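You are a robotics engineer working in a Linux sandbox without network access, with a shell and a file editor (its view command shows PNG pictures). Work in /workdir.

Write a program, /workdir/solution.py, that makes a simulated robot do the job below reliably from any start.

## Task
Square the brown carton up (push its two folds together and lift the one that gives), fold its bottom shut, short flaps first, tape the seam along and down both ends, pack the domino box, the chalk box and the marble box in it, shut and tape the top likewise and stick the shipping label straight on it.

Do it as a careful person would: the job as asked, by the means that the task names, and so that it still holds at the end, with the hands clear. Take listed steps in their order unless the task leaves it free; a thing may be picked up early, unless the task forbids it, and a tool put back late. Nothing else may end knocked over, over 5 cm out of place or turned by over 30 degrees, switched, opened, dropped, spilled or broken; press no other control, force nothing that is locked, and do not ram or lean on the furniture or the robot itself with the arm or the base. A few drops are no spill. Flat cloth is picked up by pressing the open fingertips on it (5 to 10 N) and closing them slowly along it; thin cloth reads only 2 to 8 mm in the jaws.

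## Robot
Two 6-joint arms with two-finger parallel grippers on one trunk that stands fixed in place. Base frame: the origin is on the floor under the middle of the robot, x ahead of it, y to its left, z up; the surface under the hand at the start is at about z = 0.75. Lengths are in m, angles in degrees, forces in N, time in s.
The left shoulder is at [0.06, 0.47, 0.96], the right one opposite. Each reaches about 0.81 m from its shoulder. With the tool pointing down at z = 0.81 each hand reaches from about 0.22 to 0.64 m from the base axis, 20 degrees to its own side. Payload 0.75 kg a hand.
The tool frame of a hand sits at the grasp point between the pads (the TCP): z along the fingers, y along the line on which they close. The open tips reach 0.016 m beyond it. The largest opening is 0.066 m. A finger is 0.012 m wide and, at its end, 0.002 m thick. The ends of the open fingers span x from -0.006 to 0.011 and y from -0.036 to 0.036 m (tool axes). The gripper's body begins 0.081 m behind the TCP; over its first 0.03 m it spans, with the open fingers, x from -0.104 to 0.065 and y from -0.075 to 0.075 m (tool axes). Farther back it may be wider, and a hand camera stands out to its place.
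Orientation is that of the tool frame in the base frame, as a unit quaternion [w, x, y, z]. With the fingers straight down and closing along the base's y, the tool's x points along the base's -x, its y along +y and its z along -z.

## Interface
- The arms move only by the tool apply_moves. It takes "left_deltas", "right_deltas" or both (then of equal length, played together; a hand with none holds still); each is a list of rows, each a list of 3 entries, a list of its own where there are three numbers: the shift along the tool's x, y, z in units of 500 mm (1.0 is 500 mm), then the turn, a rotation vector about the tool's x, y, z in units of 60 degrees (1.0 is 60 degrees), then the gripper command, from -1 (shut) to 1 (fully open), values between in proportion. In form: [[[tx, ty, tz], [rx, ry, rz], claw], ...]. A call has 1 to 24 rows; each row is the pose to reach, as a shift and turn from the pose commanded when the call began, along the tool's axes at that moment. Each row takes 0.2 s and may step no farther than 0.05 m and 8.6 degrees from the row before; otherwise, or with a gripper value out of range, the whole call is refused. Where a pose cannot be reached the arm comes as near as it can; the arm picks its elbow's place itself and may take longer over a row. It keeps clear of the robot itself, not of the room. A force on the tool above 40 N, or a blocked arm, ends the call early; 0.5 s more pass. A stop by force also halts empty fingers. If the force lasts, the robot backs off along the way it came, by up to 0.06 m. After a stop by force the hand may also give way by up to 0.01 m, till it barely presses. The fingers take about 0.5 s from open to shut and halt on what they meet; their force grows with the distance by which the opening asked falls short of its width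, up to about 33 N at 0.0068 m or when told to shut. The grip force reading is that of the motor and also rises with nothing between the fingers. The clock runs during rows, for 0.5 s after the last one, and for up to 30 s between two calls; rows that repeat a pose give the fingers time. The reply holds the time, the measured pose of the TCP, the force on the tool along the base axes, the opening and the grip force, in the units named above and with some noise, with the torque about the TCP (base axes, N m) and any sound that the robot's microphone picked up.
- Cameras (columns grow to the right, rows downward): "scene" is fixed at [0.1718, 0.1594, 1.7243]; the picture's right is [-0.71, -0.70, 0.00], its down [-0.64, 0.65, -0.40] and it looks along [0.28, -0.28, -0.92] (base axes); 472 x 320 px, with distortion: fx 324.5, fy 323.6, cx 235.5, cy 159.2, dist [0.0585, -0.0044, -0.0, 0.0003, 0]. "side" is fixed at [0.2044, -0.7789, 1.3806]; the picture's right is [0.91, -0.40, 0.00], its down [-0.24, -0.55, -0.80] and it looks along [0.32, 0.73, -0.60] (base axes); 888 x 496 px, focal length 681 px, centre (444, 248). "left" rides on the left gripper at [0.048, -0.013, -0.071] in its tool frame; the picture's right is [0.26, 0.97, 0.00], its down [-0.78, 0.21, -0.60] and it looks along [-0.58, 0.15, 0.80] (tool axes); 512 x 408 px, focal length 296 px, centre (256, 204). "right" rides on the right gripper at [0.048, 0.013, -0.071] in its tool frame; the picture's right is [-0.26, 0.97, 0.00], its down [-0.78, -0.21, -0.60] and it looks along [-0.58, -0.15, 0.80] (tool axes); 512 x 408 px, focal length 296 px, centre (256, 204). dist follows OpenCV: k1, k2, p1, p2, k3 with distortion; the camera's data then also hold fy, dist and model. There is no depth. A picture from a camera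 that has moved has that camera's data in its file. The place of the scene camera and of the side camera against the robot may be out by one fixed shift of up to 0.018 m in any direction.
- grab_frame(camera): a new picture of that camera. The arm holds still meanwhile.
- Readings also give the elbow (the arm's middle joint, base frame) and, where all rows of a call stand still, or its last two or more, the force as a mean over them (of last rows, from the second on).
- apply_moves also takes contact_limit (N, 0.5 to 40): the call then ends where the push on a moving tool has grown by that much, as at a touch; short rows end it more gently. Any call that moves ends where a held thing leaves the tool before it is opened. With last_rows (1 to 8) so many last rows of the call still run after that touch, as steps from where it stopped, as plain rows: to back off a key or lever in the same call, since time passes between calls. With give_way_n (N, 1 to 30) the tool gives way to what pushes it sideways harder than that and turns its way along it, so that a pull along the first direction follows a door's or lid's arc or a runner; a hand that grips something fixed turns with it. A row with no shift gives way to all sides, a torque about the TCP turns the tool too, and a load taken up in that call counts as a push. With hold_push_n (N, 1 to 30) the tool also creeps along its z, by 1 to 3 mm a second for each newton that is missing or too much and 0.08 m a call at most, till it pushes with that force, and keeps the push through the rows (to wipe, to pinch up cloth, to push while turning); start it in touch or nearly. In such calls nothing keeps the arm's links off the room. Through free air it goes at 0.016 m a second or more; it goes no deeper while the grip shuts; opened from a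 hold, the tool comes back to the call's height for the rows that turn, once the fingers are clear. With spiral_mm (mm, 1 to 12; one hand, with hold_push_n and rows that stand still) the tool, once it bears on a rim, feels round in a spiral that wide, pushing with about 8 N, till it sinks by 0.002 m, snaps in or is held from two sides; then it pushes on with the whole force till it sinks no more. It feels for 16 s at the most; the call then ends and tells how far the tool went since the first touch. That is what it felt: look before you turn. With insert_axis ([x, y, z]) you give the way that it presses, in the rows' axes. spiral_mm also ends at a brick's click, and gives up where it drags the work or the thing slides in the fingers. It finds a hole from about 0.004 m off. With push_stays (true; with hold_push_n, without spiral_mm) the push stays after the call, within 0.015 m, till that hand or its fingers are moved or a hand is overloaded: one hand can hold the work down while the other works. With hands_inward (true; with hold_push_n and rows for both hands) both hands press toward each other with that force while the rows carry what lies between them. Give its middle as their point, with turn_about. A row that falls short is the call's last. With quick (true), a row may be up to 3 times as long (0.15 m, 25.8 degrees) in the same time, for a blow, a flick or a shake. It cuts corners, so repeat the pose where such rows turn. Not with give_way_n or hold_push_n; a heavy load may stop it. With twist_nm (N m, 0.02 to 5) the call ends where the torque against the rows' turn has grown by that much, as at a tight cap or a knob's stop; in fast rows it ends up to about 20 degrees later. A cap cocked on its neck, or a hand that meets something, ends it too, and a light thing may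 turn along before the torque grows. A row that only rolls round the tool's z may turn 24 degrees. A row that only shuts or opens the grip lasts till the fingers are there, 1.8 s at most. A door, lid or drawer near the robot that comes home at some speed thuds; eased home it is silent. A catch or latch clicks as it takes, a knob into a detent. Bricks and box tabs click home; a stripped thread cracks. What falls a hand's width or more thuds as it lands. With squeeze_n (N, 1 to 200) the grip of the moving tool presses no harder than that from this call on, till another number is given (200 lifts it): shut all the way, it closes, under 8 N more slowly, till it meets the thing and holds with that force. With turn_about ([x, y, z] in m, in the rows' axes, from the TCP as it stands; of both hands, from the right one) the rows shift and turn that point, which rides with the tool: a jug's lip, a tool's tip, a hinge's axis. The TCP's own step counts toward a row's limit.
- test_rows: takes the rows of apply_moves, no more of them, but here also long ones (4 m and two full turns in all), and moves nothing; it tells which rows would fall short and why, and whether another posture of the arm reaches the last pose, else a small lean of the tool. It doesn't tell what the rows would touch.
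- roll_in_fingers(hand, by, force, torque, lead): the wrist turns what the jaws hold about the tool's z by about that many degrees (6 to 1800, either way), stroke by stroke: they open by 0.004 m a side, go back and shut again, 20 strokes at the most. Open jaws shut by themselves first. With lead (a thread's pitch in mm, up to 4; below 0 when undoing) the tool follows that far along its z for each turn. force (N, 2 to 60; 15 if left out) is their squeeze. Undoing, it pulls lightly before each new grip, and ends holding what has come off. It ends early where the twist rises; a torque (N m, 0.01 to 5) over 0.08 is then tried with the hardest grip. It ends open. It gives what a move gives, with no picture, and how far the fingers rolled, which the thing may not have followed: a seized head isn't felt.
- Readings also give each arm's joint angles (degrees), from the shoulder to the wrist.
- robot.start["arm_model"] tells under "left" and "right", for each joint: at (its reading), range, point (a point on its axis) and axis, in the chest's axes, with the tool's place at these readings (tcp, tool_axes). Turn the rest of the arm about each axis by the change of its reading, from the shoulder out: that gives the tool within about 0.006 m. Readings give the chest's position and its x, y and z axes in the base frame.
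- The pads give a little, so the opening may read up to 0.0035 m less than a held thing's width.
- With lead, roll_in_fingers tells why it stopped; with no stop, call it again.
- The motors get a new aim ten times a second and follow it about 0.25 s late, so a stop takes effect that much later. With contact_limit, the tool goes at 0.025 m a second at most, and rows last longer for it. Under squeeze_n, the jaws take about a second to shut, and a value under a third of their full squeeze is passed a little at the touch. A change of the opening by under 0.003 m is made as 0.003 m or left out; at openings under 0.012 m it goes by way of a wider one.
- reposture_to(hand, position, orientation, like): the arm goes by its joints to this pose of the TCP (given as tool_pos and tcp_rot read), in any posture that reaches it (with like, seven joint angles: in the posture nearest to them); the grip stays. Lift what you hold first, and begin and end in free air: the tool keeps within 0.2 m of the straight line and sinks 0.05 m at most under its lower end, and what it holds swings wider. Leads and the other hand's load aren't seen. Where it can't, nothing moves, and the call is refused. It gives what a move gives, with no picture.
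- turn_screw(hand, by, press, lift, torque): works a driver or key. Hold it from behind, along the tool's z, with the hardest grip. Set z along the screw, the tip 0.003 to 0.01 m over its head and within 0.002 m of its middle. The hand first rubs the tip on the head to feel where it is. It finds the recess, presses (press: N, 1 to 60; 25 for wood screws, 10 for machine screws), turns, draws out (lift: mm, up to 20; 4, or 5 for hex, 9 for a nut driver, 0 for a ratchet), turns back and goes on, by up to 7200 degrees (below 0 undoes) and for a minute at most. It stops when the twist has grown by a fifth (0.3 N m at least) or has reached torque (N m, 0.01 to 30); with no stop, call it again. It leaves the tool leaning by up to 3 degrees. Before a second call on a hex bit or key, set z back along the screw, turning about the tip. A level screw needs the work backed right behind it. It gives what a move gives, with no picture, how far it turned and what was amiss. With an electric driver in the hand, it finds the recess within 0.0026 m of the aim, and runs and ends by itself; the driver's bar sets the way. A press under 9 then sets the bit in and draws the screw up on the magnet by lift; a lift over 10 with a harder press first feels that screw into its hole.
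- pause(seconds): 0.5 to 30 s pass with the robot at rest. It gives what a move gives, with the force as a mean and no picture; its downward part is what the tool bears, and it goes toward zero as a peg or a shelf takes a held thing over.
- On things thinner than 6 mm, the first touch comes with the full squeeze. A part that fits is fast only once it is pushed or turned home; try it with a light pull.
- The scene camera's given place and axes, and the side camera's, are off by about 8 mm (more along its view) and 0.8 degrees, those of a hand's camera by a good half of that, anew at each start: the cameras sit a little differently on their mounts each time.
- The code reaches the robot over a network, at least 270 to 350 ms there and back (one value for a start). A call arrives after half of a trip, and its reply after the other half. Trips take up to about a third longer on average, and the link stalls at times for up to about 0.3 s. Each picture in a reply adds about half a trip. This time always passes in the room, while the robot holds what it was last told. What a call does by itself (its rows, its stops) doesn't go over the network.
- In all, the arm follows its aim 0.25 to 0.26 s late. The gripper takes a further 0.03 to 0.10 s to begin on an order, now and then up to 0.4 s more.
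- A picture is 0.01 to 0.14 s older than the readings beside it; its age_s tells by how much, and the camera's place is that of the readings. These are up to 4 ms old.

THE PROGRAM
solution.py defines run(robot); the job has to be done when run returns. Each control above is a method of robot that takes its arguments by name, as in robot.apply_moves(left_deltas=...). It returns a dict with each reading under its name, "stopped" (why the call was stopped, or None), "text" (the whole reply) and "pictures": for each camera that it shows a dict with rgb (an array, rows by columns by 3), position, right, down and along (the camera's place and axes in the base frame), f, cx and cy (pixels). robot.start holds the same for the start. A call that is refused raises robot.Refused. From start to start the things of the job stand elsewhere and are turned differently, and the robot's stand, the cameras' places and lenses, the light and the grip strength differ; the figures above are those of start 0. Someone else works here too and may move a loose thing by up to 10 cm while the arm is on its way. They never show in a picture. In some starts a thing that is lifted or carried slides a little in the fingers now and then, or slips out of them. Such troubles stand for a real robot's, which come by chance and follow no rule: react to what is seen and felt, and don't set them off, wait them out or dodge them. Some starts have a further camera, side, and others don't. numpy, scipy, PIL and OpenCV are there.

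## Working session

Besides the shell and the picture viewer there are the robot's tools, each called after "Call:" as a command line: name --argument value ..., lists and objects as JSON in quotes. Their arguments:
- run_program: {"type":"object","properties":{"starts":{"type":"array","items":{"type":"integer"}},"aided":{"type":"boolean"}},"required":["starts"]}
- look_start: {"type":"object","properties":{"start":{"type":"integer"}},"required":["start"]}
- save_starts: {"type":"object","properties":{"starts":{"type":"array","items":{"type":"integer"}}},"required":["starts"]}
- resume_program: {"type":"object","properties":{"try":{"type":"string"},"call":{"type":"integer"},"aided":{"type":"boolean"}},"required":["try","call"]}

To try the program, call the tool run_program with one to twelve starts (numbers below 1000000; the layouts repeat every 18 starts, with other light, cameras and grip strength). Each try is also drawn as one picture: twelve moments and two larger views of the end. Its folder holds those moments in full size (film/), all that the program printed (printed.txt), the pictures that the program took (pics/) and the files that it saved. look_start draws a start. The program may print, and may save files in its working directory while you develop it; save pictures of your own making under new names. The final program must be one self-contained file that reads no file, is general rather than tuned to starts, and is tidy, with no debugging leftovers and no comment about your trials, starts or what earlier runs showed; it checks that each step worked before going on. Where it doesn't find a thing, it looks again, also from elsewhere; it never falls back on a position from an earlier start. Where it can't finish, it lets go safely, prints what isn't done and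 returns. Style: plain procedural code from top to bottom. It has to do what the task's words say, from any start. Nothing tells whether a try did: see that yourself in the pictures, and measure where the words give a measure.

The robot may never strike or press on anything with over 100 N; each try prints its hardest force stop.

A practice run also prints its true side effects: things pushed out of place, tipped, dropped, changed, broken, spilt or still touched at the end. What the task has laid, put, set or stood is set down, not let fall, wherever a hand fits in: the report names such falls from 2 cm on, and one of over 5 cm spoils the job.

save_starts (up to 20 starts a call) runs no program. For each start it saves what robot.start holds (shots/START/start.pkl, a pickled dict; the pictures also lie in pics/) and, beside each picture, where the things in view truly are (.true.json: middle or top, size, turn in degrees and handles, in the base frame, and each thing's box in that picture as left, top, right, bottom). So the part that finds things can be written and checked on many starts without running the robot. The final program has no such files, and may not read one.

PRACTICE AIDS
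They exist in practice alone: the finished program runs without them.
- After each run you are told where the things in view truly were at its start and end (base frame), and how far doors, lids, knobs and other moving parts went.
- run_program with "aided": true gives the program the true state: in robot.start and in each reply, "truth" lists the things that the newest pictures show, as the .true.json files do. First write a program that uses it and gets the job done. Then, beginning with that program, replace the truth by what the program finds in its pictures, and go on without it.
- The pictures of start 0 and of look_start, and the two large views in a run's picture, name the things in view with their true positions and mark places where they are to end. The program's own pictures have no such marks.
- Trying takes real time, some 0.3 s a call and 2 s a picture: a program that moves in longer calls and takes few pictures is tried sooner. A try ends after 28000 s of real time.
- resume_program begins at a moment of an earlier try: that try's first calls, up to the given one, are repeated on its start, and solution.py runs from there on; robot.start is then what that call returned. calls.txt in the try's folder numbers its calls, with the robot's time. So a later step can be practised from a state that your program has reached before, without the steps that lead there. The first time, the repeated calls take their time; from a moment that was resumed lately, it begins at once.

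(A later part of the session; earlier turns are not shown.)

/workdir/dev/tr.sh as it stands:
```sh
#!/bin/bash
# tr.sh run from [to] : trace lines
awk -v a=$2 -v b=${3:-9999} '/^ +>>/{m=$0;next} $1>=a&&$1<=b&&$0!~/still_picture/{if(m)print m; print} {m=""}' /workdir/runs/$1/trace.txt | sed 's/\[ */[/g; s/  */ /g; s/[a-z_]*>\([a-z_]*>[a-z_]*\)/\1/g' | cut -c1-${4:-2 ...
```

```bash
cd /workdir && cat src/c_room.py; cat src/f_look.py
```

```text
# ---------------------------------------------------------------- room to move

def block(centre, size, R=np.eye(3)):
    return np.array(centre, float), R, np.array(size, float) / 2


def outline(low, high, spacing=0.022):
    """Points along the edges of a box."""
    lines = [np.linspace(a, b, int(abs(b - a) / spacing) + 2) for a, b in zip(low, high)]
    grid = np.stack(np.meshgrid(*lines, indexing='ij'), -1).reshape(-1, 3)
    return grid[((grid == np.array(low)) | (grid == np.array(high))).sum(1) >= 2]


TRUNK = [block([-0.07, 0, 0.80], [0.5, 1.4, 0.06]), block([0, 0, 1.3], [0.07, 0.07, 1.0])]
HOUSING = np.vstack([outline([-0.017, -0.075, -0.097], [0.017, 0.075, -0.078]),
                     outline([0.02, -0.03, -0.092], [0.068, 0.03, -0.068]),
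                     outline([-0.104, -0.026, -0.14], [-0.035, 0.026, -0.09]),
                     outline([-0.035, -0.028, -0.24], [0.028, 0.028, -0.1], 0.035)])
FINGER = np.array([[x, y, z] for z, xs, ys in ((0.016, (-0.003, 0.008), (0.002,)), (-0.003, (-0.01, 0.013), (0, 0.01)),
                                               (-0.022, (-0.018, 0.019), (0, 0.018)), (-0.04, (-0.025, 0.025), (0.005, 0.025)),
                                               (-0.06, (-0.025, 0.025), (0.005, 0.03))) for x in xs for y in ys])
FINGER_ROOT = np.array([[-0.03, 0.0, -0.085], [-0.03, 0.05, -0.085], [0.02, 0.04, -0.05]])
PARKED = {'left': np.array([25.0, -25, 125, 0, 75, 20]), 'right': np.array([25.0, -25, 125, 0, 75, 20])}


def gripper_points(width):
    finger = FINGER + [0, width / 2, 0]
    return np.vstack([finger, finger * [1, -1, 1], HOUSING])


def body(hand, q, grip=None):
    """Points on a hand, its forearm and what it holds, with a radius for each."""
    elbow, wrist, p, R = links(hand, q)
    points = gripper_points(gap(hand) if grip is None else (grip + 1) * 0.033)
    points = p + (points if S[hand]['load'] is None else np.vstack([points, S[hand]['load']])) @ R.T
    return np.vstack([points, np.linspace(wrist, elbow, 9)]), np.r_[np.zeros(len(points)), np.full(9, 0.045)]


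def room(*without):
    """The blocks of everything known to stand around."""
    boxes = TRUNK + [block([0.7, 0, S['table'] - 0.05], [1.2, 2, 0.1])] * ('table' not in without)
    return boxes + [box for name in S['things'] if name not in without for box in shape_at(name)[1]]


def clearance(solid, boxes):
    """The smallest distance of a body from the blocks; below zero where it is in one."""
    centres, axes, halves = map(np.array, zip(*boxes))
    d = np.abs((solid[0] - centres[:, None]) @ axes) - halves[:, None]
    return float((np.linalg.norm(np.maximum(d, 0), axis=-1) + np.minimum(d.max(-1), 0) - solid[1]).min())


def apart(a, b):
    return float((cdist(a[0], b[0]) - a[1][:, None] - b[1]).min())


def joint_way(hand, poses, first):
    """Joint angles along the poses, beginning in the posture nearest to `first`; None where there is no such way."""
    way, q = [], first
    for target in poses:
        q = inverse(hand, target[0], target[1], near=q, margin=4)
        if q is None or (way and np.abs(q - way[-1]).max() > 110):
            return None
        way.append(q)
    return np.array(way)


def ease(way):
    """Degrees that a way keeps from the joints' ends and from a straight wrist or elbow."""
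    return float(min((way - LIMITS[:, 0]).min(), (LIMITS[:, 1] - way).min(), np.abs(way[:, 4]).min() - 12,
                     way[:, 2].min() - 25))


def postures(hand, poses):
    """The ways along the poses with the wrist bent either way."""
    ways = {bend: joint_way(hand, poses, np.array([0, 0, 0, 0, 900 * bend, 0])) for bend in (1, -1)}
    return [way for bend, way in ways.items() if way is not None and (bend * way[:, 4] > 12).all()]


def effort(a, b):
    """About the seconds that it takes from one set of joint angles to another."""
    return np.linalg.norm((a - b) * [1.4, 1.4, 1.2, 0.7, 0.9, 0.7], axis=-1) / 40


def rate(hand, poses, boxes, wanted=0.02):
    """The best posture for a list of poses: what speaks against it (infinite if it cannot be done), and its joint angles."""
    best = np.inf, None
    for way in postures(hand, poses):
        free = min(clearance(body(hand, q, target[2] if len(target) > 2 else None), boxes) for q, target in zip(way, poses))
        cost = (4 * ramp(ease(way), 16, -8) ** 2 + 6 * max(0, 1 - free / wanted) ** 2 + 0.04 * effort(way[0], S[hand]['aim'])
                + 0.2 * (way[0, 4] * S[hand]['aim'][4] < 0))
        if free > 0 and cost < best[0]:
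            best = cost, way
    return best


def choose(hand, options, poses_of, boxes, wanted=0.02):
    """Out of (cost, option) pairs the option whose poses suit the arm best, with its joint angles."""
    best = np.inf, None, None
    for price, option in sorted(options, key=lambda pair: pair[0]):
        if price < best[0]:
            cost, way = rate(hand, poses_of(option), boxes, wanted)
            best = min(best, (price + cost, option, way), key=lambda entry: entry[0])
    if best[2] is None:
        raise Failed(f'the {hand} arm has no room or no reach')
    return best[1:]


def route(hand, goal, grip):
    """Joint angles to pass on a free way to the goal; None if there is none. The wrist flips only by itself."""
    start, boxes, other = S[hand]['aim'], room(), body(OTHER[hand], joints(OTHER[hand]))

    def free(q):
        solid = body(hand, q, grip)
        return min(clearance(solid, boxes), apart(solid, other) - 0.01)

    def passable(a, b):
        return all(free(q) > min(0.03, *(room_there + 0.05 * effort(q, end) for end, room_there in ends)) - 0.004
                   for q in np.linspace(a, b, int(effort(a, b) * 14) + 2))

    ends, nodes, flips = [(q, free(q)) for q in (start, goal)], [start, goal], []
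    if start[4] * goal[4] > 0 and passable(start, goal):
        return [goal]
    for q in (start, goal):
        p, R = forward(hand, q)
        nodes += [inverse(hand, p + by * far, R, q, 6) for by in (Z, -R[:, 2], Z - R[:, 2]) for far in (0.05, 0.11)]
    nodes = nodes[:2] + [q for q in nodes[2:] if q is not None and abs(q[4]) > 16]
    random = np.random.default_rng(0)
    for k in range(500):
        q = start + (goal - start) * random.uniform() + random.normal([0, -15, 5, 0, 0, 0], 12 + k / 15)
        q = np.clip(q, LIMITS[:, 0] + 12, LIMITS[:, 1] - 12)
        q[4] = 18 if start[4] * goal[4] < 0 and k % 2 else q[4]
        if len(nodes) < 120 and abs(q[4]) >= 18 and q[2] > 35 and free(q) > 0.04:
            flips += [len(nodes)] if q[4] == 18 else []
            nodes += [q, q * [1, 1, 1, 1, -1, 1]] if q[4] == 18 else [q]
    nodes = np.array(nodes)
    cost = np.where(nodes[:, None, 4] * nodes[:, 4] > 0, effort(nodes[:, None], nodes) + 0.3, 0)
    for k in flips:
        cost[k, k + 1] = cost[k + 1, k] = 1
    passed = set()
    for _ in range(600):
        before, path = dijkstra(cost, indices=0, return_predecessors=True)[1], [1]
        if before[1] < 0:
            return None
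        while path[0]:
            path.insert(0, before[path[0]])
        for a, b in zip(path, path[1:]):
            if (a, b) not in passed and not passable(nodes[a], nodes[b]):
                cost[a, b] = cost[b, a] = 0
                break
            passed.add((a, b))
        else:
            return list(nodes[path[1:]])


def travel(hand, goal, grip=None):
    """Take an arm to the joint angles `goal`, clear of everything known. An idle other arm may have to give way."""
    other = OTHER[hand]
    for _ in range(3):
        way = route(hand, goal, grip)
        if way is None and idle(other):
            swing_joints(other, route(other, PARKED[other], None) or [])
            way = route(hand, goal, grip)
        check(way, f'the {hand} arm finds no free way')
        if swing_joints(hand, way, grip) and np.abs(joints(hand) - goal).max() < 12:
            return
        sync(hand)
    raise Failed(f'the {hand} arm is held up on its way')


def park(hand):
    travel(hand, PARKED[hand])


def make_room(hand, way):
    """Park the other arm if it stands idle near the way of this one."""
    other = body(OTHER[hand], joints(OTHER[hand]))
    if idle(OTHER[hand]) and min(apart(body(hand, q), other) for q in way) < 0.05:
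        park(OTHER[hand])


# ---------------------------------------------------------------- looking

def look(hand, points, far=0.3, lean=30, side=None):
    """A picture of points from about `far`, `lean` degrees from straight above them, if given toward `side`."""
    other, boxes, middle = body(OTHER[hand], joints(OTHER[hand])), room(), points.mean(0)
    mount_p, mount_R = S[hand]['mount']
    options = []
    for slant in range(0, 81, 16):
        for azimuth in range(0, 360 if slant else 1, 30):
            way = heading(azimuth) * sind(slant) + Z * cosd(slant)
            sight = np.linspace(middle + way * 0.1, middle + way * far, 8)
            price = ((slant - lean) / 30) ** 2 + (0 if side is None else 2 * (1 - heading(azimuth) @ side))
            price += 3 * (apart((sight, np.zeros(8)), other) < 0.05) + 3 * (clearance((sight, 0), boxes) < 0.01)
            for roll, scale in product(range(0, 360, 30), (1, 0.8)):
                view = dict(S[hand]['view'], p=middle + way * far * scale, R=axes_zy(-way, heading(roll)) @ turn(X * -9))
                target = (*placed(view['p'], view['R'] @ mount_R.T, mount_p), 1.0)
                q = inverse(hand, *target[:2], near=S[hand]['aim'], margin=8)
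                if q is not None and apart(body(hand, q, 1.0), other) > 0.05:
                    missed = 1 - sample(view['free'], project(view, points)).mean()
                    options.append((price + 6 * missed + 2 * (1 - scale) + 0.1 * effort(q, S[hand]['aim']), target))
    _, way = choose(hand, options, lambda target: [target], boxes, 0.04)
    travel(hand, way[0], 1.0)
    return still_picture(hand)


def points_of(name):
    return shape_at(name)[0][:, 0]


def still_picture(hand):
    """A picture once the arm has come to rest."""
    call('pause', seconds=0.5)
    return picture(hand)


def nearer_hand(points):
    return 'left' if points[:, 1].mean() > -0.05 else 'right'


def find(name):
    """Look for a box, the label or the gun: first where it was last seen, then all over the table."""
    side = 1 - 2 * (name == 'gun')
    places = [points_of(name)] if name in S['things'] else []
    places += [np.array([[x, sign * y, S['table'] + 0.04]]) for sign in (side, -side)
               for x, y in ((0.45, 0.35), (0.45, 0.1), (0.3, 0.3), (0.45, 0.6), (0.6, 0.3))]
    shots = []
    for points in places:
        shots.append(look(nearer_hand(points), points, 0.33, 10))
        if locate(name, shots):
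            shots.append(look(nearer_hand(points_of(name)), points_of(name), 0.28, 20))
            if locate(name, shots[-2:]):
                return
    raise Failed(f'the {name} was not found')


def find_large(name, shots, guess, yaws, steps, bare=0.0):
    """Find the flat carton or the stand by their edges, with more pictures if need be."""
    model = model_of(name)
    for hand in (*HANDS, None):
        places = edge_places(best_shots(shots, model(guess), 5), model, guess, yaws, 0.18, 5, bare)
        x, strength, total = best_fit(name, shots, places, steps)
        if strength > 0.8 and total > 150:
            S['things'][name] = x
            return
        if hand:
            shots = shots + [look(hand, model(guess)[0][::4, 0], 0.4)]
    raise Failed(f'the {name} was not found')


def survey():
    """Calibrate the arms and find all things of the job, and the bare part of the table."""
    shots = calibrate()
    S['table'] += float(np.median([S['things'][name][2] - BOARD - S['table'] for name in TOPS if locate(name, shots)] or [0]))
    bare = cv2.morphologyEx((colour_map(shots, WOOD, S['table']) > 0.4).astype(np.uint8), cv2.MORPH_CLOSE, np.ones((3, 3)))
    S['bare'] = cv2.distanceTransform(bare, cv2.DIST_L2, 3) * CELL
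    find_large('stand', shots, np.array([0.7, -0.15, S['table'], 0]), (-8, 0, 8), [0.001, 0.001, 0, 0.4])
    find_large('carton', shots, np.r_[0.42, -0.18, S['table'] + 0.006, 90, 0, 90, 2, np.zeros(8)], range(48, 136, 6),
               [0.001, 0.001, 0, 0.3] + [0] * 11, 0.085)
    for name in TOPS:
        if name not in S['things']:
            find(name)


def flap_angle(shots, x, k, angles):
    """The angle at which one flap of the carton agrees best with the pictures; in doubt the expected one."""
    steps, scores = [slopes(shot, 1.6) for shot in shots], []
    for angle in angles:
        blocks = moved((np.zeros(3), carton_blocks(np.r_[x[:k], angle, x[k + 1:]])), x[:3], carton_axes(x))[1]
        shape = block_edges(blocks[k - NEAR + 4]), blocks
        found = [edge_strength(shot, step, project(shot, shape[0][in_sight(shot, shape)])) for shot, step in zip(shots, steps)]
        scores.append(sum((strength - 0.6 * seen).sum() for strength, seen in found))
    return angles[int(np.argmax(scores - 14 * ramp(np.abs(angles - x[k]), 3, 24)))]


def see_carton(hands=HANDS, flaps=(), shear=False, guesses=()):
    """Look at the carton and correct its place, the angles of the given flaps and, if asked, that of its walls."""
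    model, x = model_of('carton'), S['things']['carton']
    points, hands = points_of('carton')[::6], [hand for hand in hands if idle(hand)]
    steps = np.r_[0.001, 0.001, 0.0004, 0.4, 0, 0, 0.6 * shear, [1.0 * (k in flaps) for k in range(NEAR, NEAR + 8)]]
    shots = [look(hand, points, 0.4, 32, unit([-0.3, -SIDE[hand], 0])) for hand in hands]
    for side in (-X, None, None):
        places = [x, *guesses] + edge_places(shots, model, x, x[YAW] + np.arange(-18, 19, 6), 0.12, 3)
        found = best_fit('carton', shots, places, steps)[0]
        for k in flaps:
            found[k] = flap_angle(shots, found, k, np.arange(-72, 112, 3))
        found, strength, total = refine(shots, model, found, steps, others_than('carton'), (1.6, 1.2, 0.9))
        if strength > 0.9 and total > 100:
            S['things']['carton'] = found
            return shots
        shots.append(look(hands[len(shots) % len(hands)], points, 0.42, 10 * len(shots), side))
    raise Failed('the carton was not seen where it should be')


def still_there(name, hands):
    """Check from where the hands are that a thing has not moved, and correct its place. If it has, find it anew."""
    x, model, shots = S['things'][name], model_of(name), [still_picture(hand) for hand in hands]
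    steps = np.r_[0.001, 0.001, 0, 0.4, np.zeros(len(x) - 4)]
    found, strength, _ = best_fit(name, shots, [x], steps)
    rival = best_fit(name, shots, edge_places(shots, model, x, x[YAW] + np.arange(-12, 13, 6), 0.1, 3), steps)[1]
    near = norm(found[:2] - x[:2]) < 0.008 and abs(found[YAW] - x[YAW]) < 5
    if near and strength > max(0.5 if name == 'carton' else 1.6, 0.85 * rival):
        S['things'][name] = found
        return True
    if name == 'carton':
        see_carton()
    else:
        find(name)
    return False


def approach(hand, options, poses_of):
    """Take a hand to the first pose of the option that suits its arm best; the earlier ones are preferred."""
    option, way = choose(hand, [(0.15 * k, option) for k, option in enumerate(options)], poses_of, room('carton'))
    travel(hand, way[0], poses_of(option)[0][2])
    return option


def reach_for(name, hand, options, poses_of):
    """Take a hand to the first pose of the best (cost, option) pair that `options` gives, with the thing in its place."""
    for tries in range(4):
        option, way = choose(hand, options(), poses_of, room(name))
        make_room(hand, way)
        travel(hand, way[0], poses_of(option)[0][2])
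        if tries == 3 or still_there(name, [hand]):
            return option
```

```bash
cd /workdir && for s in 9 13 17; do echo == $s; head -14 runs/084_start$s/log.txt | cut -c1-200; done; cat src/e_things.py
```

```text
== 9
38 survey [ 396 -186  757] [74  0 90  2  0  0  0  0] C[ 395 -182  757] y74.3 up[ 0  0 90] th2 
52 slide_flat [ 0.37  -0.166  0.757 90.   ] [ 370 -160  757] [90  0 90  2  0  0  0  0] C[ 372 -157  756] y89.5 up[ 0  0 90] th2 
71 folds_give (True, (0.02, 16, 0))
78 open_carton [ 420 -203  828] [90  0 90 76  0  0  0  0] C[ 418 -222  827] y-89.9 up[ 0  0 90] th79 
93 overbend [ 416 -201  830] [91  0 90 90  0  0  0  0] C[ 415 -200  829] y88.7 up[ 0  0 90] th92 
99 square_up [ 417 -201  829] [89  0 90 92  0  0  0  0] C[ 415 -200  829] y88.7 up[ 0  0 90] th92 
116 stand_carton [ 387 -154  878] [-22   0   0  95   1  -1   1   0] C[ 388 -156  876] y-22.9 up[  0 -90   0] th85 
116 stand_on_flaps [ 387 -154  878] [-22   0   0  95   1  -1   1   0] C[ 388 -156  876] y-22.9 up[  0 -90   0] th85 
124 fold_short_flaps [ 387 -154  878] [-22   0   0  95  90  90   1   0] C[ 379 -156  876] y-24.1 up[  0 -90   0] th88 lbo=102 rbo=107
158 fold_long_flaps [ 387 -154  878] [-22   0   0  95  90  90  90  90] C[ 381 -157  876] y-23.6 up[  0 -90   0] th88 babo=90 fbo=90 ft=2 lbo=90 rbo=90
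174 take_gun [ 387 -158  873] [-24   0   0  95  90  90  90  90] C[ 382 -156  876] y-23.7 up[  0 -90   0] th88 babo=90 fbo=90 lbo=90 rbo=90
177 see_gun [184.3  34.5  -1.7] piv -0.4  G piv-1 inp-0 tool[188  34  -6] carton[-156   25  130]
180 start_tape True  G piv-1 inp-4 tool[191  21  -4] carton[-125   -1   43]
213 put_gun_back [ 387 -158  873] [-24   0   0  95  90  90  90  90] C[ 386 -158  876] y-23.0 up[  0 -90   0] th88 babo=90 fbo=90 lbo=90 rbo=90
== 13
38 survey [ 419 -215  756] [105   0  90   2   0   0   0   0] C[ 420 -218  756] y-75.5 up[ 0  0 90] th2 
57 folds_give (False, (0.035, 16, 0))
60 open_carton [ 414 -217  756] [105   0  90   2   0   0   0   0] C[ 426 -237  756] y-72.0 up[ 0  0 90] th2 
85 folds_give (False, (0, 16, 0))
88 open_carton [ 421 -236  756] [108   0  90   2   0   0   0   0] C[ 432 -261  756] y-72.5 up[ 0  0 90] th2 
113 folds_give (False, (0.02, 17, 12))
116 open_carton [ 427 -261  756] [107   0  90   2   0   0   0   0] C[ 435 -276  756] y-72.4 up[ 0  0 90] th2 
136 slide_flat [ 0.395 -0.243  0.756 90.   ] [ 395 -237  756] [90  0 90  2  0  0  0  0] C[ 404 -237  756] y-89.5 up[ 0  0 90] th2 
155 folds_give (True, (0.02, 16, 0))
162 open_carton [ 390 -267  826] [90  0 90 76  0  0  0  0] C[ 396 -270  822] y-89.5 up[ 0  0 90] th65 
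181 still_there carton
195 still_there carton
207 folds_give (False, (0, 18, 24))
210 open_carton [ 394 -270  827] [93  0 90 62  0  0  0  0] C[ 395 -267  822] y-88.4 up[ 0  0 90] th65 
== 17
38 survey [ 341 -273  755] [97  0 90  2  0  0  0  0] C[ 345 -271  756] y-83.0 up[ 0  0 90] th2 
52 slide_flat [ 0.37  -0.253  0.755 90.   ] [ 370 -247  755] [90  0 90  2  0  0  0  0] C[ 376 -247  756] y89.9 up[ 0  0 90] th2 
71 folds_give (True, (0.02, 16, 0))
78 open_carton [ 390 -272  825] [90  0 90 76  0  0  0  0] C[ 392 -290  827] y89.5 up[ 0  0 90] th78 
93 overbend [ 386 -271  828] [90  0 90 90  0  0  0  0] C[ 392 -271  829] y89.0 up[ 0  0 90] th92 
99 square_up [ 384 -268  827] [89  0 90 90  0  0  0  0] C[ 392 -271  829] y89.0 up[ 0  0 90] th92 
117 stand_carton [ 387 -159  878] [-22   0   0  94   1  -1  -2   3] C[ 394 -157  876] y-22.3 up[  0 -90   0] th85 
117 stand_on_flaps [ 387 -159  878] [-22   0   0  94   1  -1  -2   3] C[ 394 -157  876] y-22.3 up[  0 -90   0] th85 
127 fold_short_flaps [ 387 -159  878] [-22   0   0  94  90  90  -2   3] C[ 392 -156  876] y-23.2 up[  0 -90   0] th89 lbo=103 rbo=102
161 fold_long_flaps [ 387 -159  878] [-22   0   0  94  90  90  90  90] C[ 391 -159  876] y-23.7 up[  0 -90   0] th89 babo=90 fbo=90 lbo=90 rbo=90
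177 take_gun [ 387 -159  873] [-24   0   0  94  90  90  90  90] C[ 392 -158  876] y-23.8 up[  0 -90   0] th89 babo=90 fbo=90 lbo=90 rbo=90
180 see_gun [183.   34.5 -17.4] piv -4.1  G piv-4 inp-0 tool[182  28 -17] carton[-155    8  132]
183 start_tape True  G piv-4 inp-4 tool[185  14 -15] carton[-124   -1   45]
216 put_gun_back [ 387 -159  873] [-24   0   0  94  90  90  90  90] C[ 393 -158  876] y-23.6 up[  0 -90   0] th89 fbo=90 rbo=90


# ---------------------------------------------------------------- the things of the job

BOARD = 0.006       # the thickness of the boards that things lie on
WOOD = 32           # the hue of the table and of card
ITEMS = {'domino box': (0.14, 0.05, 0.034), 'chalk box': (0.09, 0.054, 0.028), 'marble box': (0.055, 0.055, 0.045)}
LABEL = np.array([0.057, 0.038, 0.075])         # half its length, half its width, its height on the feeder
ROLL, ROLLER, HANDLE = np.array([[0, 0, 0.029], [0.104, -0.06, 0.029], [-0.127, -0.0255, 0.029]])      # on the lying gun


def rectangle(x0, x1, y0, y1, z):
    return line_edges((x0, y0, z), (x1, y0, z), (x1, y1, z), (x0, y1, z), (x0, y0, z))


SHAPES = {name: shape_of([block(Z * size[2] / 2, size)]) for name, size in ITEMS.items()}
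SHAPES['label'] = (np.concatenate([rectangle(-LABEL[0], LABEL[0], -LABEL[1], LABEL[1], LABEL[2]),
                                   rectangle(-0.024, 0.082, -0.057, 0.057, 0.073)[::2]]
                                  + [line_edges((x, y * 0.039, 0.074), (x, y * 0.049, 0.074))
                                     for x in (-0.0325, -0.025) for y in (1, -1)]),
                   [block([0.03, 0, 0.0365], [0.106, 0.116, 0.073]), block([-0.028, 0, 0.072], [0.058, 0.076, 0.002])])
SHAPES['gun'] = (np.concatenate([block_edges(block(HANDLE, [0.13, 0.0215, 0.027])), ring_edges(ROLL + Z * 0.023, 0.0545, 24),
                                 ring_edges(ROLL + Z * 0.023, 0.038, 20), ring_edges(ROLLER + Z * 0.023, 0.013, 8)]),
                 [block(HANDLE, [0.13, 0.0215, 0.027]), block(ROLLER - Z * 0.004, [0.026, 0.026, 0.05])]
                 + [block(ROLL - Z * 0.004, [0.1, 0.042, 0.05], about_z(a)) for a in (0, 45, 90, 135)])
SHAPES['stand'] = shape_of([block(about_y(30) @ [0.002, 0, 0.1535], [0.004, 0.425, 0.307], about_y(30))])
TOPS = {        # hue, height, patches of that hue, the turn after which these look alike, and after which the thing does
    'domino box': (124, 0.034, [(0, 0, 0.14, 0.05)], 180, 180),
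    'chalk box': (214, 0.028, [(0, 0, 0.09, 0.054)], 180, 180),
    'marble box': (272, 0.045, [(0, 0, 0.055, 0.055)], 90, 90),
    'label': (None, LABEL[2], [(0, 0, 0.114, 0.076)], 180, 360),
    'gun': (0, 0.047, [(0, 0, 0.068, 0.068), (*HANDLE[:2], 0.13, 0.024)], 360, 360)}

# A thing's place is (x, y, z, yaw). The carton's goes on: pitch, roll, the angle between its walls, and the
# angles of its flaps (near, far, left, right; upper end first), counted inward from straight.
YAW, PITCH, TILT, SHEAR, NEAR, FAR, LEFT, RIGHT = range(3, 11)
LONG, WIDE, HIGH, FLAP, CARD = 0.11, 0.075, 0.0505, 0.075, 0.0035        # the first three are halves


def carton_axes(x):
    return about_z(x[YAW]) @ about_y(x[PITCH]) @ turn(X * x[TILT])


def carton_blocks(x):
    """Four walls and eight flaps about the carton's middle, with x along the long walls and z along the folds."""
    side = heading(180 - x[SHEAR])
    out = np.cross(side, Z)
    walls, flaps = [], []
    for end in (1, -1):
        for middle, normal, half, high in ((-X * LONG, -out, WIDE, HIGH - CARD), (X * LONG, out, WIDE, HIGH - CARD),
                                           (side * WIDE, Y, LONG, HIGH), (-side * WIDE, -Y, LONG, HIGH)):
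            middle, along, angle = middle + normal * CARD / 2, np.cross(Z, normal), x[NEAR + len(flaps)]
            way = end * Z * cosd(angle) - normal * sind(angle)
            flaps.append(block(middle + end * Z * high + way * FLAP / 2, [CARD, 2 * half - 0.003, FLAP],
                               np.column_stack([np.cross(along, way), along, way])))
            walls.append(block(middle, [CARD, 2 * half, 2 * high], np.column_stack([normal, along, Z])))
    return walls[:4] + flaps


def model_of(name):
    """The function that gives a thing's shape from its place."""
    if name == 'carton':
        return lambda x: moved(shape_of(carton_blocks(x)), x[:3], carton_axes(x))
    return lambda x: moved(SHAPES[name], x[:3], about_z(x[YAW]))


def shape_at(name):
    return model_of(name)(S['things'][name])


def others_than(name):
    return [box for other in S['things'] if other != name for box in shape_at(other)[1]]


def best_fit(name, shots, guesses, steps):
    """The fit with most edge strength from several guesses: place, mean strength, total strength."""
    model, others = model_of(name), others_than(name)
    fits = [refine(best_shots(shots, model(guess), 6), model, guess, steps, others, (3, 1.6)) for guess in guesses]
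    if not fits:
        return None, 0, 0
    x = max(fits, key=lambda fit: fit[1] * fit[2])[0]
    return refine(best_shots(shots, model(x), 6), model, x, steps, others, (1.6, 1.2, 0.9))


def locate(name, shots):
    """Find a box, the label or the gun in pictures. True, with its place noted, if it is there."""
    hue, top, patches, alike, same = TOPS[name]
    z = S['things'][name][2] if name in S['things'] else S['table'] + BOARD
    model, guesses = model_of(name), []
    for x, y, yaw in colour_places(shots, hue, z + top, patches, range(0, alike, 10), 3):
        for guess in np.array([[x, y, z, yaw + more] for more in range(0, same, alike)]):
            guesses += edge_places(best_shots(shots, model(guess), 4), model, guess, guess[YAW] + np.arange(-24, 25, 4), 0.008, 2)
    x, strength, total = best_fit(name, shots, guesses, [0.001, 0.001, 0.0005, 0.8])
    if strength > 1.9 and total > 30:
        S['things'][name] = x
        return True
    return False
```

```bash
cd /workdir && bash dev/tr.sh 084_start9 70 93 230; echo; bash dev/tr.sh 084_start13 155 163 230; bash dev/tr.sh 084_start13 210 245 230
```

```text
70 t=128 g>square_upg>open_cartong>folds_give L [361 40 769] e[7 1 0] F[7 9 -5] g0.0 R [351 -333 825] e[4 0 1] F[0 -19 0] g30.0 | C[379 -145 781] y88.3 up[0 0 90] th21 
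71 t=131 g>square_upg>open_cartong>folds_give L [360 41 768] e[6 2 -1] F[8 8 -6] g0.0 R [352 -326 840] e[5 0 2] F[-1 -16 1] g30.0 | C[378 -141 788] y88.5 up[0 0 90] th28 
72 t=136 g>square_upg>open_carton>sweep L [403 -58 770] e[3 1 -1] F[2 4 1] g0.0 R [400 -316 920] e[0 3 2] F[-3 -8 12] g30.0 | C[423 -191 832] y88.9 up[2 0 88] th84 
73 t=137 g>square_upg>open_carton>shift L [400 -48 793] e[0 -1 2] F[6 -6 -6] g0.0 | C[423 -190 828] y89.5 up[0 0 90] th82 
74 t=139 g>square_upg>open_carton>shift L [401 22 961] e[1 0 0] F[6 -5 -2] g0.0 | C[423 -190 828] y89.5 up[0 0 90] th82 
75 t=142 g>square_upg>open_carton>sweep R [395 -222 892] e[-5 6 -7] F[-5 -4 4] g30.0 | C[417 -155 813] y89.9 up[0 0 90] th128 
76 t=147 g>square_upg>open_carton | C[417 -155 812] y89.9 up[0 0 90] th128 
77 t=150 g>square_upg>open_carton>sweep R [401 -388 911] e[1 1 0] F[6 4 -1] g30.0 | C[418 -222 827] y-89.9 up[0 0 90] th79 
78 t=152 g>square_upg>open_carton>shift R [399 -390 980] e[-1 0 -1] F[0 0 -3] g30.0 | C[418 -222 827] y-89.9 up[0 0 90] th79 
79 t=155 g>square_upsee_carton>look>travel L [430 72 961] e[0 0 -1] F[-8 4 1] g65.7 | C[418 -222 827] y-89.8 up[0 0 90] th79 
82 t=160 g>square_upsee_carton>look>travel R [383 -292 1120] e[0 0 -2] F[0 0 -3] g65.9 | C[418 -222 827] y-89.9 up[0 0 90] th79 
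85 t=167 g>square_upg>overbendreach_for>travel R [424 -348 975] e[1 -1 2] F[1 -1 3] g40.1 | C[418 -222 827] y-89.8 up[0 0 90] th79 
88 t=171 g>square_upg>overbend R [423 -347 923] e[1 0 2] F[1 -1 3] g40.1 | C[418 -222 827] y-89.9 up[0 0 90] th79 
89 t=172 g>square_upg>overbend R [424 -341 914] e[1 0 1] F[1 0 4] g40.1 | C[418 -222 827] y-89.9 up[0 0 90] th79 
90 t=177 g>square_upg>overbend>sweep R [421 -205 873] e[2 -4 6] F[-9 -10 19] g40.3 | C[419 -148 806] y88.9 up[0 0 90] th135 
91 t=186 g>square_upg>overbend | C[420 -146 806] y89.0 up[0 0 90] th135 
92 t=189 g>square_upg>overbend>sweep R [422 -313 923] e[1 0 0] F[6 1 -1] g40.1 | C[415 -199 829] y88.8 up[0 0 90] th92 
93 t=190 g>square_upg>overbend>shift R [422 -315 982] e[0 -2 -1] F[0 0 -4] g40.1 | C[415 -200 829] y88.7 up[0 0 90] th92 

155 t=270 g>square_upg>open_cartong>folds_give L [384 -37 769] e[7 2 1] F[10 2 -2] g0.0 R [385 -405 839] e[3 -1 3] F[-1 -14 1] g30.1 | C[408 -222 789] y-89.0 up[0 0 90] th28 
156 t=274 g>square_upg>open_carton>sweep L [375 -121 769] e[5 2 0] F[7 0 -2] g0.0 R [370 -379 917] e[0 4 1] F[-5 -7 13] g30.1 | C[396 -256 831] y-89.9 up[2 0 88] th85 
157 t=276 g>square_upg>open_carton>shift L [371 -112 791] e[1 -1 3] F[6 -8 -5] g0.0 | C[395 -254 828] y-89.5 up[0 0 90] th83 
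158 t=278 g>square_upg>open_carton>shift L [370 -41 961] e[0 -1 2] F[6 -8 0] g0.0 | C[395 -254 828] y-89.5 up[0 0 90] th83 
159 t=281 g>square_upg>open_carton>sweep R [368 -282 900] e[-2 10 3] F[-4 1 14] g29.7 | C[396 -196 821] y90.0 up[0 0 90] th116 
160 t=286 g>square_upg>open_carton | C[396 -196 820] y-89.9 up[0 0 90] th117 
161 t=289 g>square_upg>open_carton>sweep R [371 -452 909] e[1 1 0] F[6 2 -1] g30.1 | C[396 -270 822] y-89.5 up[0 0 90] th65 
162 t=290 g>square_upg>open_carton>shift R [370 -452 978] e[0 1 -1] F[0 1 -4] g30.1 | C[396 -270 822] y-89.5 up[0 0 90] th65 
163 t=292 g>square_upsee_carton>look>travel L [392 4 976] e[0 0 2] F[0 0 -4] g65.8 | C[396 -270 822] y-89.5 up[0 0 90] th65 
210 t=386 g>square_upg>open_carton>leave_folds L [385 -107 843] e[1 1 4] F[0 1 -3] g0.0 R [401 -436 966] e[-1 1 -1] F[0 0 -5] g30.1 | C[395 -267 822] y-88.4 up[0 0 90] th65 
211 t=391 g>square_upsee_carton>look>travel L [313 -115 1084] e[-1 0 1] F[7 -9 2] g65.8 | C[395 -267 822] y-88.5 up[0 0 90] th65 
214 t=397 g>square_upsee_carton>look>travel R [384 -437 1092] e[1 -1 -1] F[5 -1 3] g66.1 | C[395 -267 822] y-88.5 up[0 0 90] th65 
217 t=406 g>square_upg>overbendreach_for>travel R [399 -403 963] e[0 0 1] F[-6 0 -2] g39.9 | C[395 -267 822] y-88.5 up[0 0 90] th65 
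220 t=410 g>square_upg>overbend R [400 -403 912] e[1 0 1] F[2 -1 2] g39.9 | C[395 -267 822] y-88.3 up[0 0 90] th65 
221 t=411 g>square_upg>overbend R [400 -397 904] e[2 0 2] F[1 -2 5] g39.9 | C[395 -267 822] y-88.4 up[0 0 90] th65 
 > ['stopped in row 18 (right hand): the force on the tool passed its limit at 52 N (the readings are from after the stop); the commanded pose is now the measured one'] [[63, 23, 70, 26, 33, 114], [22, 9, 112, 21, 54, 8]]
222 t=416 g>square_upg>overbend>sweep R [396 -271 906] e[4 -37 40] F[-1 1 0] g39.9 | C[391 -146 822] y-87.3 up[0 0 90] th67 
223 t=417 g>square_upg>overbendsweep>sync>reposture | C[391 -146 822] y-87.3 up[0 0 90] th66 
224 t=418 g>square_upg>overbendsweep>sync>reposture | C[391 -147 822] y-87.2 up[0 0 90] th66 
225 t=427 g>square_upg>overbend | C[391 -147 822] y-87.2 up[0 0 90] th66 
 > ['stopped in row 2 (right hand): the force on the tool passed its limit at 48 N (the readings are from after the stop); the commanded pose is now the measured one'] [[63, 24, 70, 26, 33, 114], [23, 9, 111, 21, 54, 8]]
226 t=428 g>square_upg>overbend>sweep R [398 -265 907] e[1 81 -14] F[0 1 0] g40.3 | C[392 -144 823] y-87.0 up[0 0 90] th69 
227 t=429 g>square_upg>overbendsweep>sync>reposture | C[392 -144 823] y-87.0 up[0 0 90] th69 
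228 t=430 g>square_upg>overbendsweep>sync>reposture | C[392 -144 823] y-87.0 up[0 0 90] th69 
229 t=431 g>square_upg>overbend>shift R [397 -266 967] e[-1 0 -1] F[-1 -1 -4] g39.9 | C[391 -149 821] y-87.6 up[0 0 90] th64 
230 t=435 g>square_upsee_carton>look>travel L [404 43 963] e[0 1 -3] F[-5 3 0] g65.8 | C[391 -149 821] y-87.5 up[0 0 90] th64 
233 t=442 g>square_upsee_carton>look>travel R [347 -299 1133] e[0 0 0] F[0 0 -4] g66.1 | C[391 -149 821] y-87.5 up[0 0 90] th64 
236 t=452 close_bottom>gstand_on_flaps>gstand_carton>carry_cartonreach_for>travel R [288 -203 1037] e[57 8 135] F[1 2 3] g39.9 | C[391 -149 821] y-87.5 up[0 0 90] th64 
 > ["right hand out of reach, approached as far as the arm can: row 6 (row 6: the arm would meet the robot's body; short by 0.006 m and 2.0 degrees)"] [[33, 39, 71, 62, 80, -30], [91, 17, 158, -117, 81, -93]]
237 t=454 close_bottom>gstand_on_flaps>gstand_carton>carry_cartonreach_for>travel R [233 -207 908] e[2 5 6] F[0 3 3] g39.9 | C[391 -149 821] y-87.5 up[0 0 90] th64 
238 t=455 close_bottom>gstand_on_flaps>gstand_carton>carry_cartonreach_for>travelsync>reposture | C[391 -149 821] y-87.5 up[0 0 90] th64 
239 t=456 close_bottom>gstand_on_flaps>gstand_carton>carry_cartonreach_for>travelsync>reposture | C[391 -149 821] y-87.5 up[0 0 90] th64 
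240 t=457 close_bottom>gstand_on_flaps>gstand_carton>carry_cartonreach_for>travelsync>reposture | C[391 -149 821] y-87.5 up[0 0 90] th64 
 > ["right hand out of reach, approached as far as the arm can: row 1 (row 1: the arm would meet the robot's body; short by 0.007 m and 2.0 degrees)"] [[33, 39, 71, 62, 80, -30], [91, 17, 158, -117, 81, -93]]
241 t=458 close_bottom>gstand_on_flaps>gstand_carton>carry_cartonreach_for>travel R [232 -206 906] e[1 5 4] F[1 1 4] g39.9 | C[391 -149 821] y-87.5 up[0 0 90] th64 
242 t=459 close_bottom>gstand_on_flaps>gstand_carton>carry_cartonreach_for>travelsync>reposture | C[391 -149 821] y-87.5 up[0 0 90] th64 
243 t=460 close_bottom>gstand_on_flaps>gstand_carton>carry_cartonreach_for>travelsync>reposture | C[391 -149 821] y-87.5 up[0 0 90] th64 
244 t=462 close_bottom>gstand_on_flaps>gstand_carton>carry_cartonreach_for>travel R [232 -207 903] e[1 4 1] F[1 2 -1] g39.9 | C[391 -149 821] y-87.5 up[0 0 90] th64 
```

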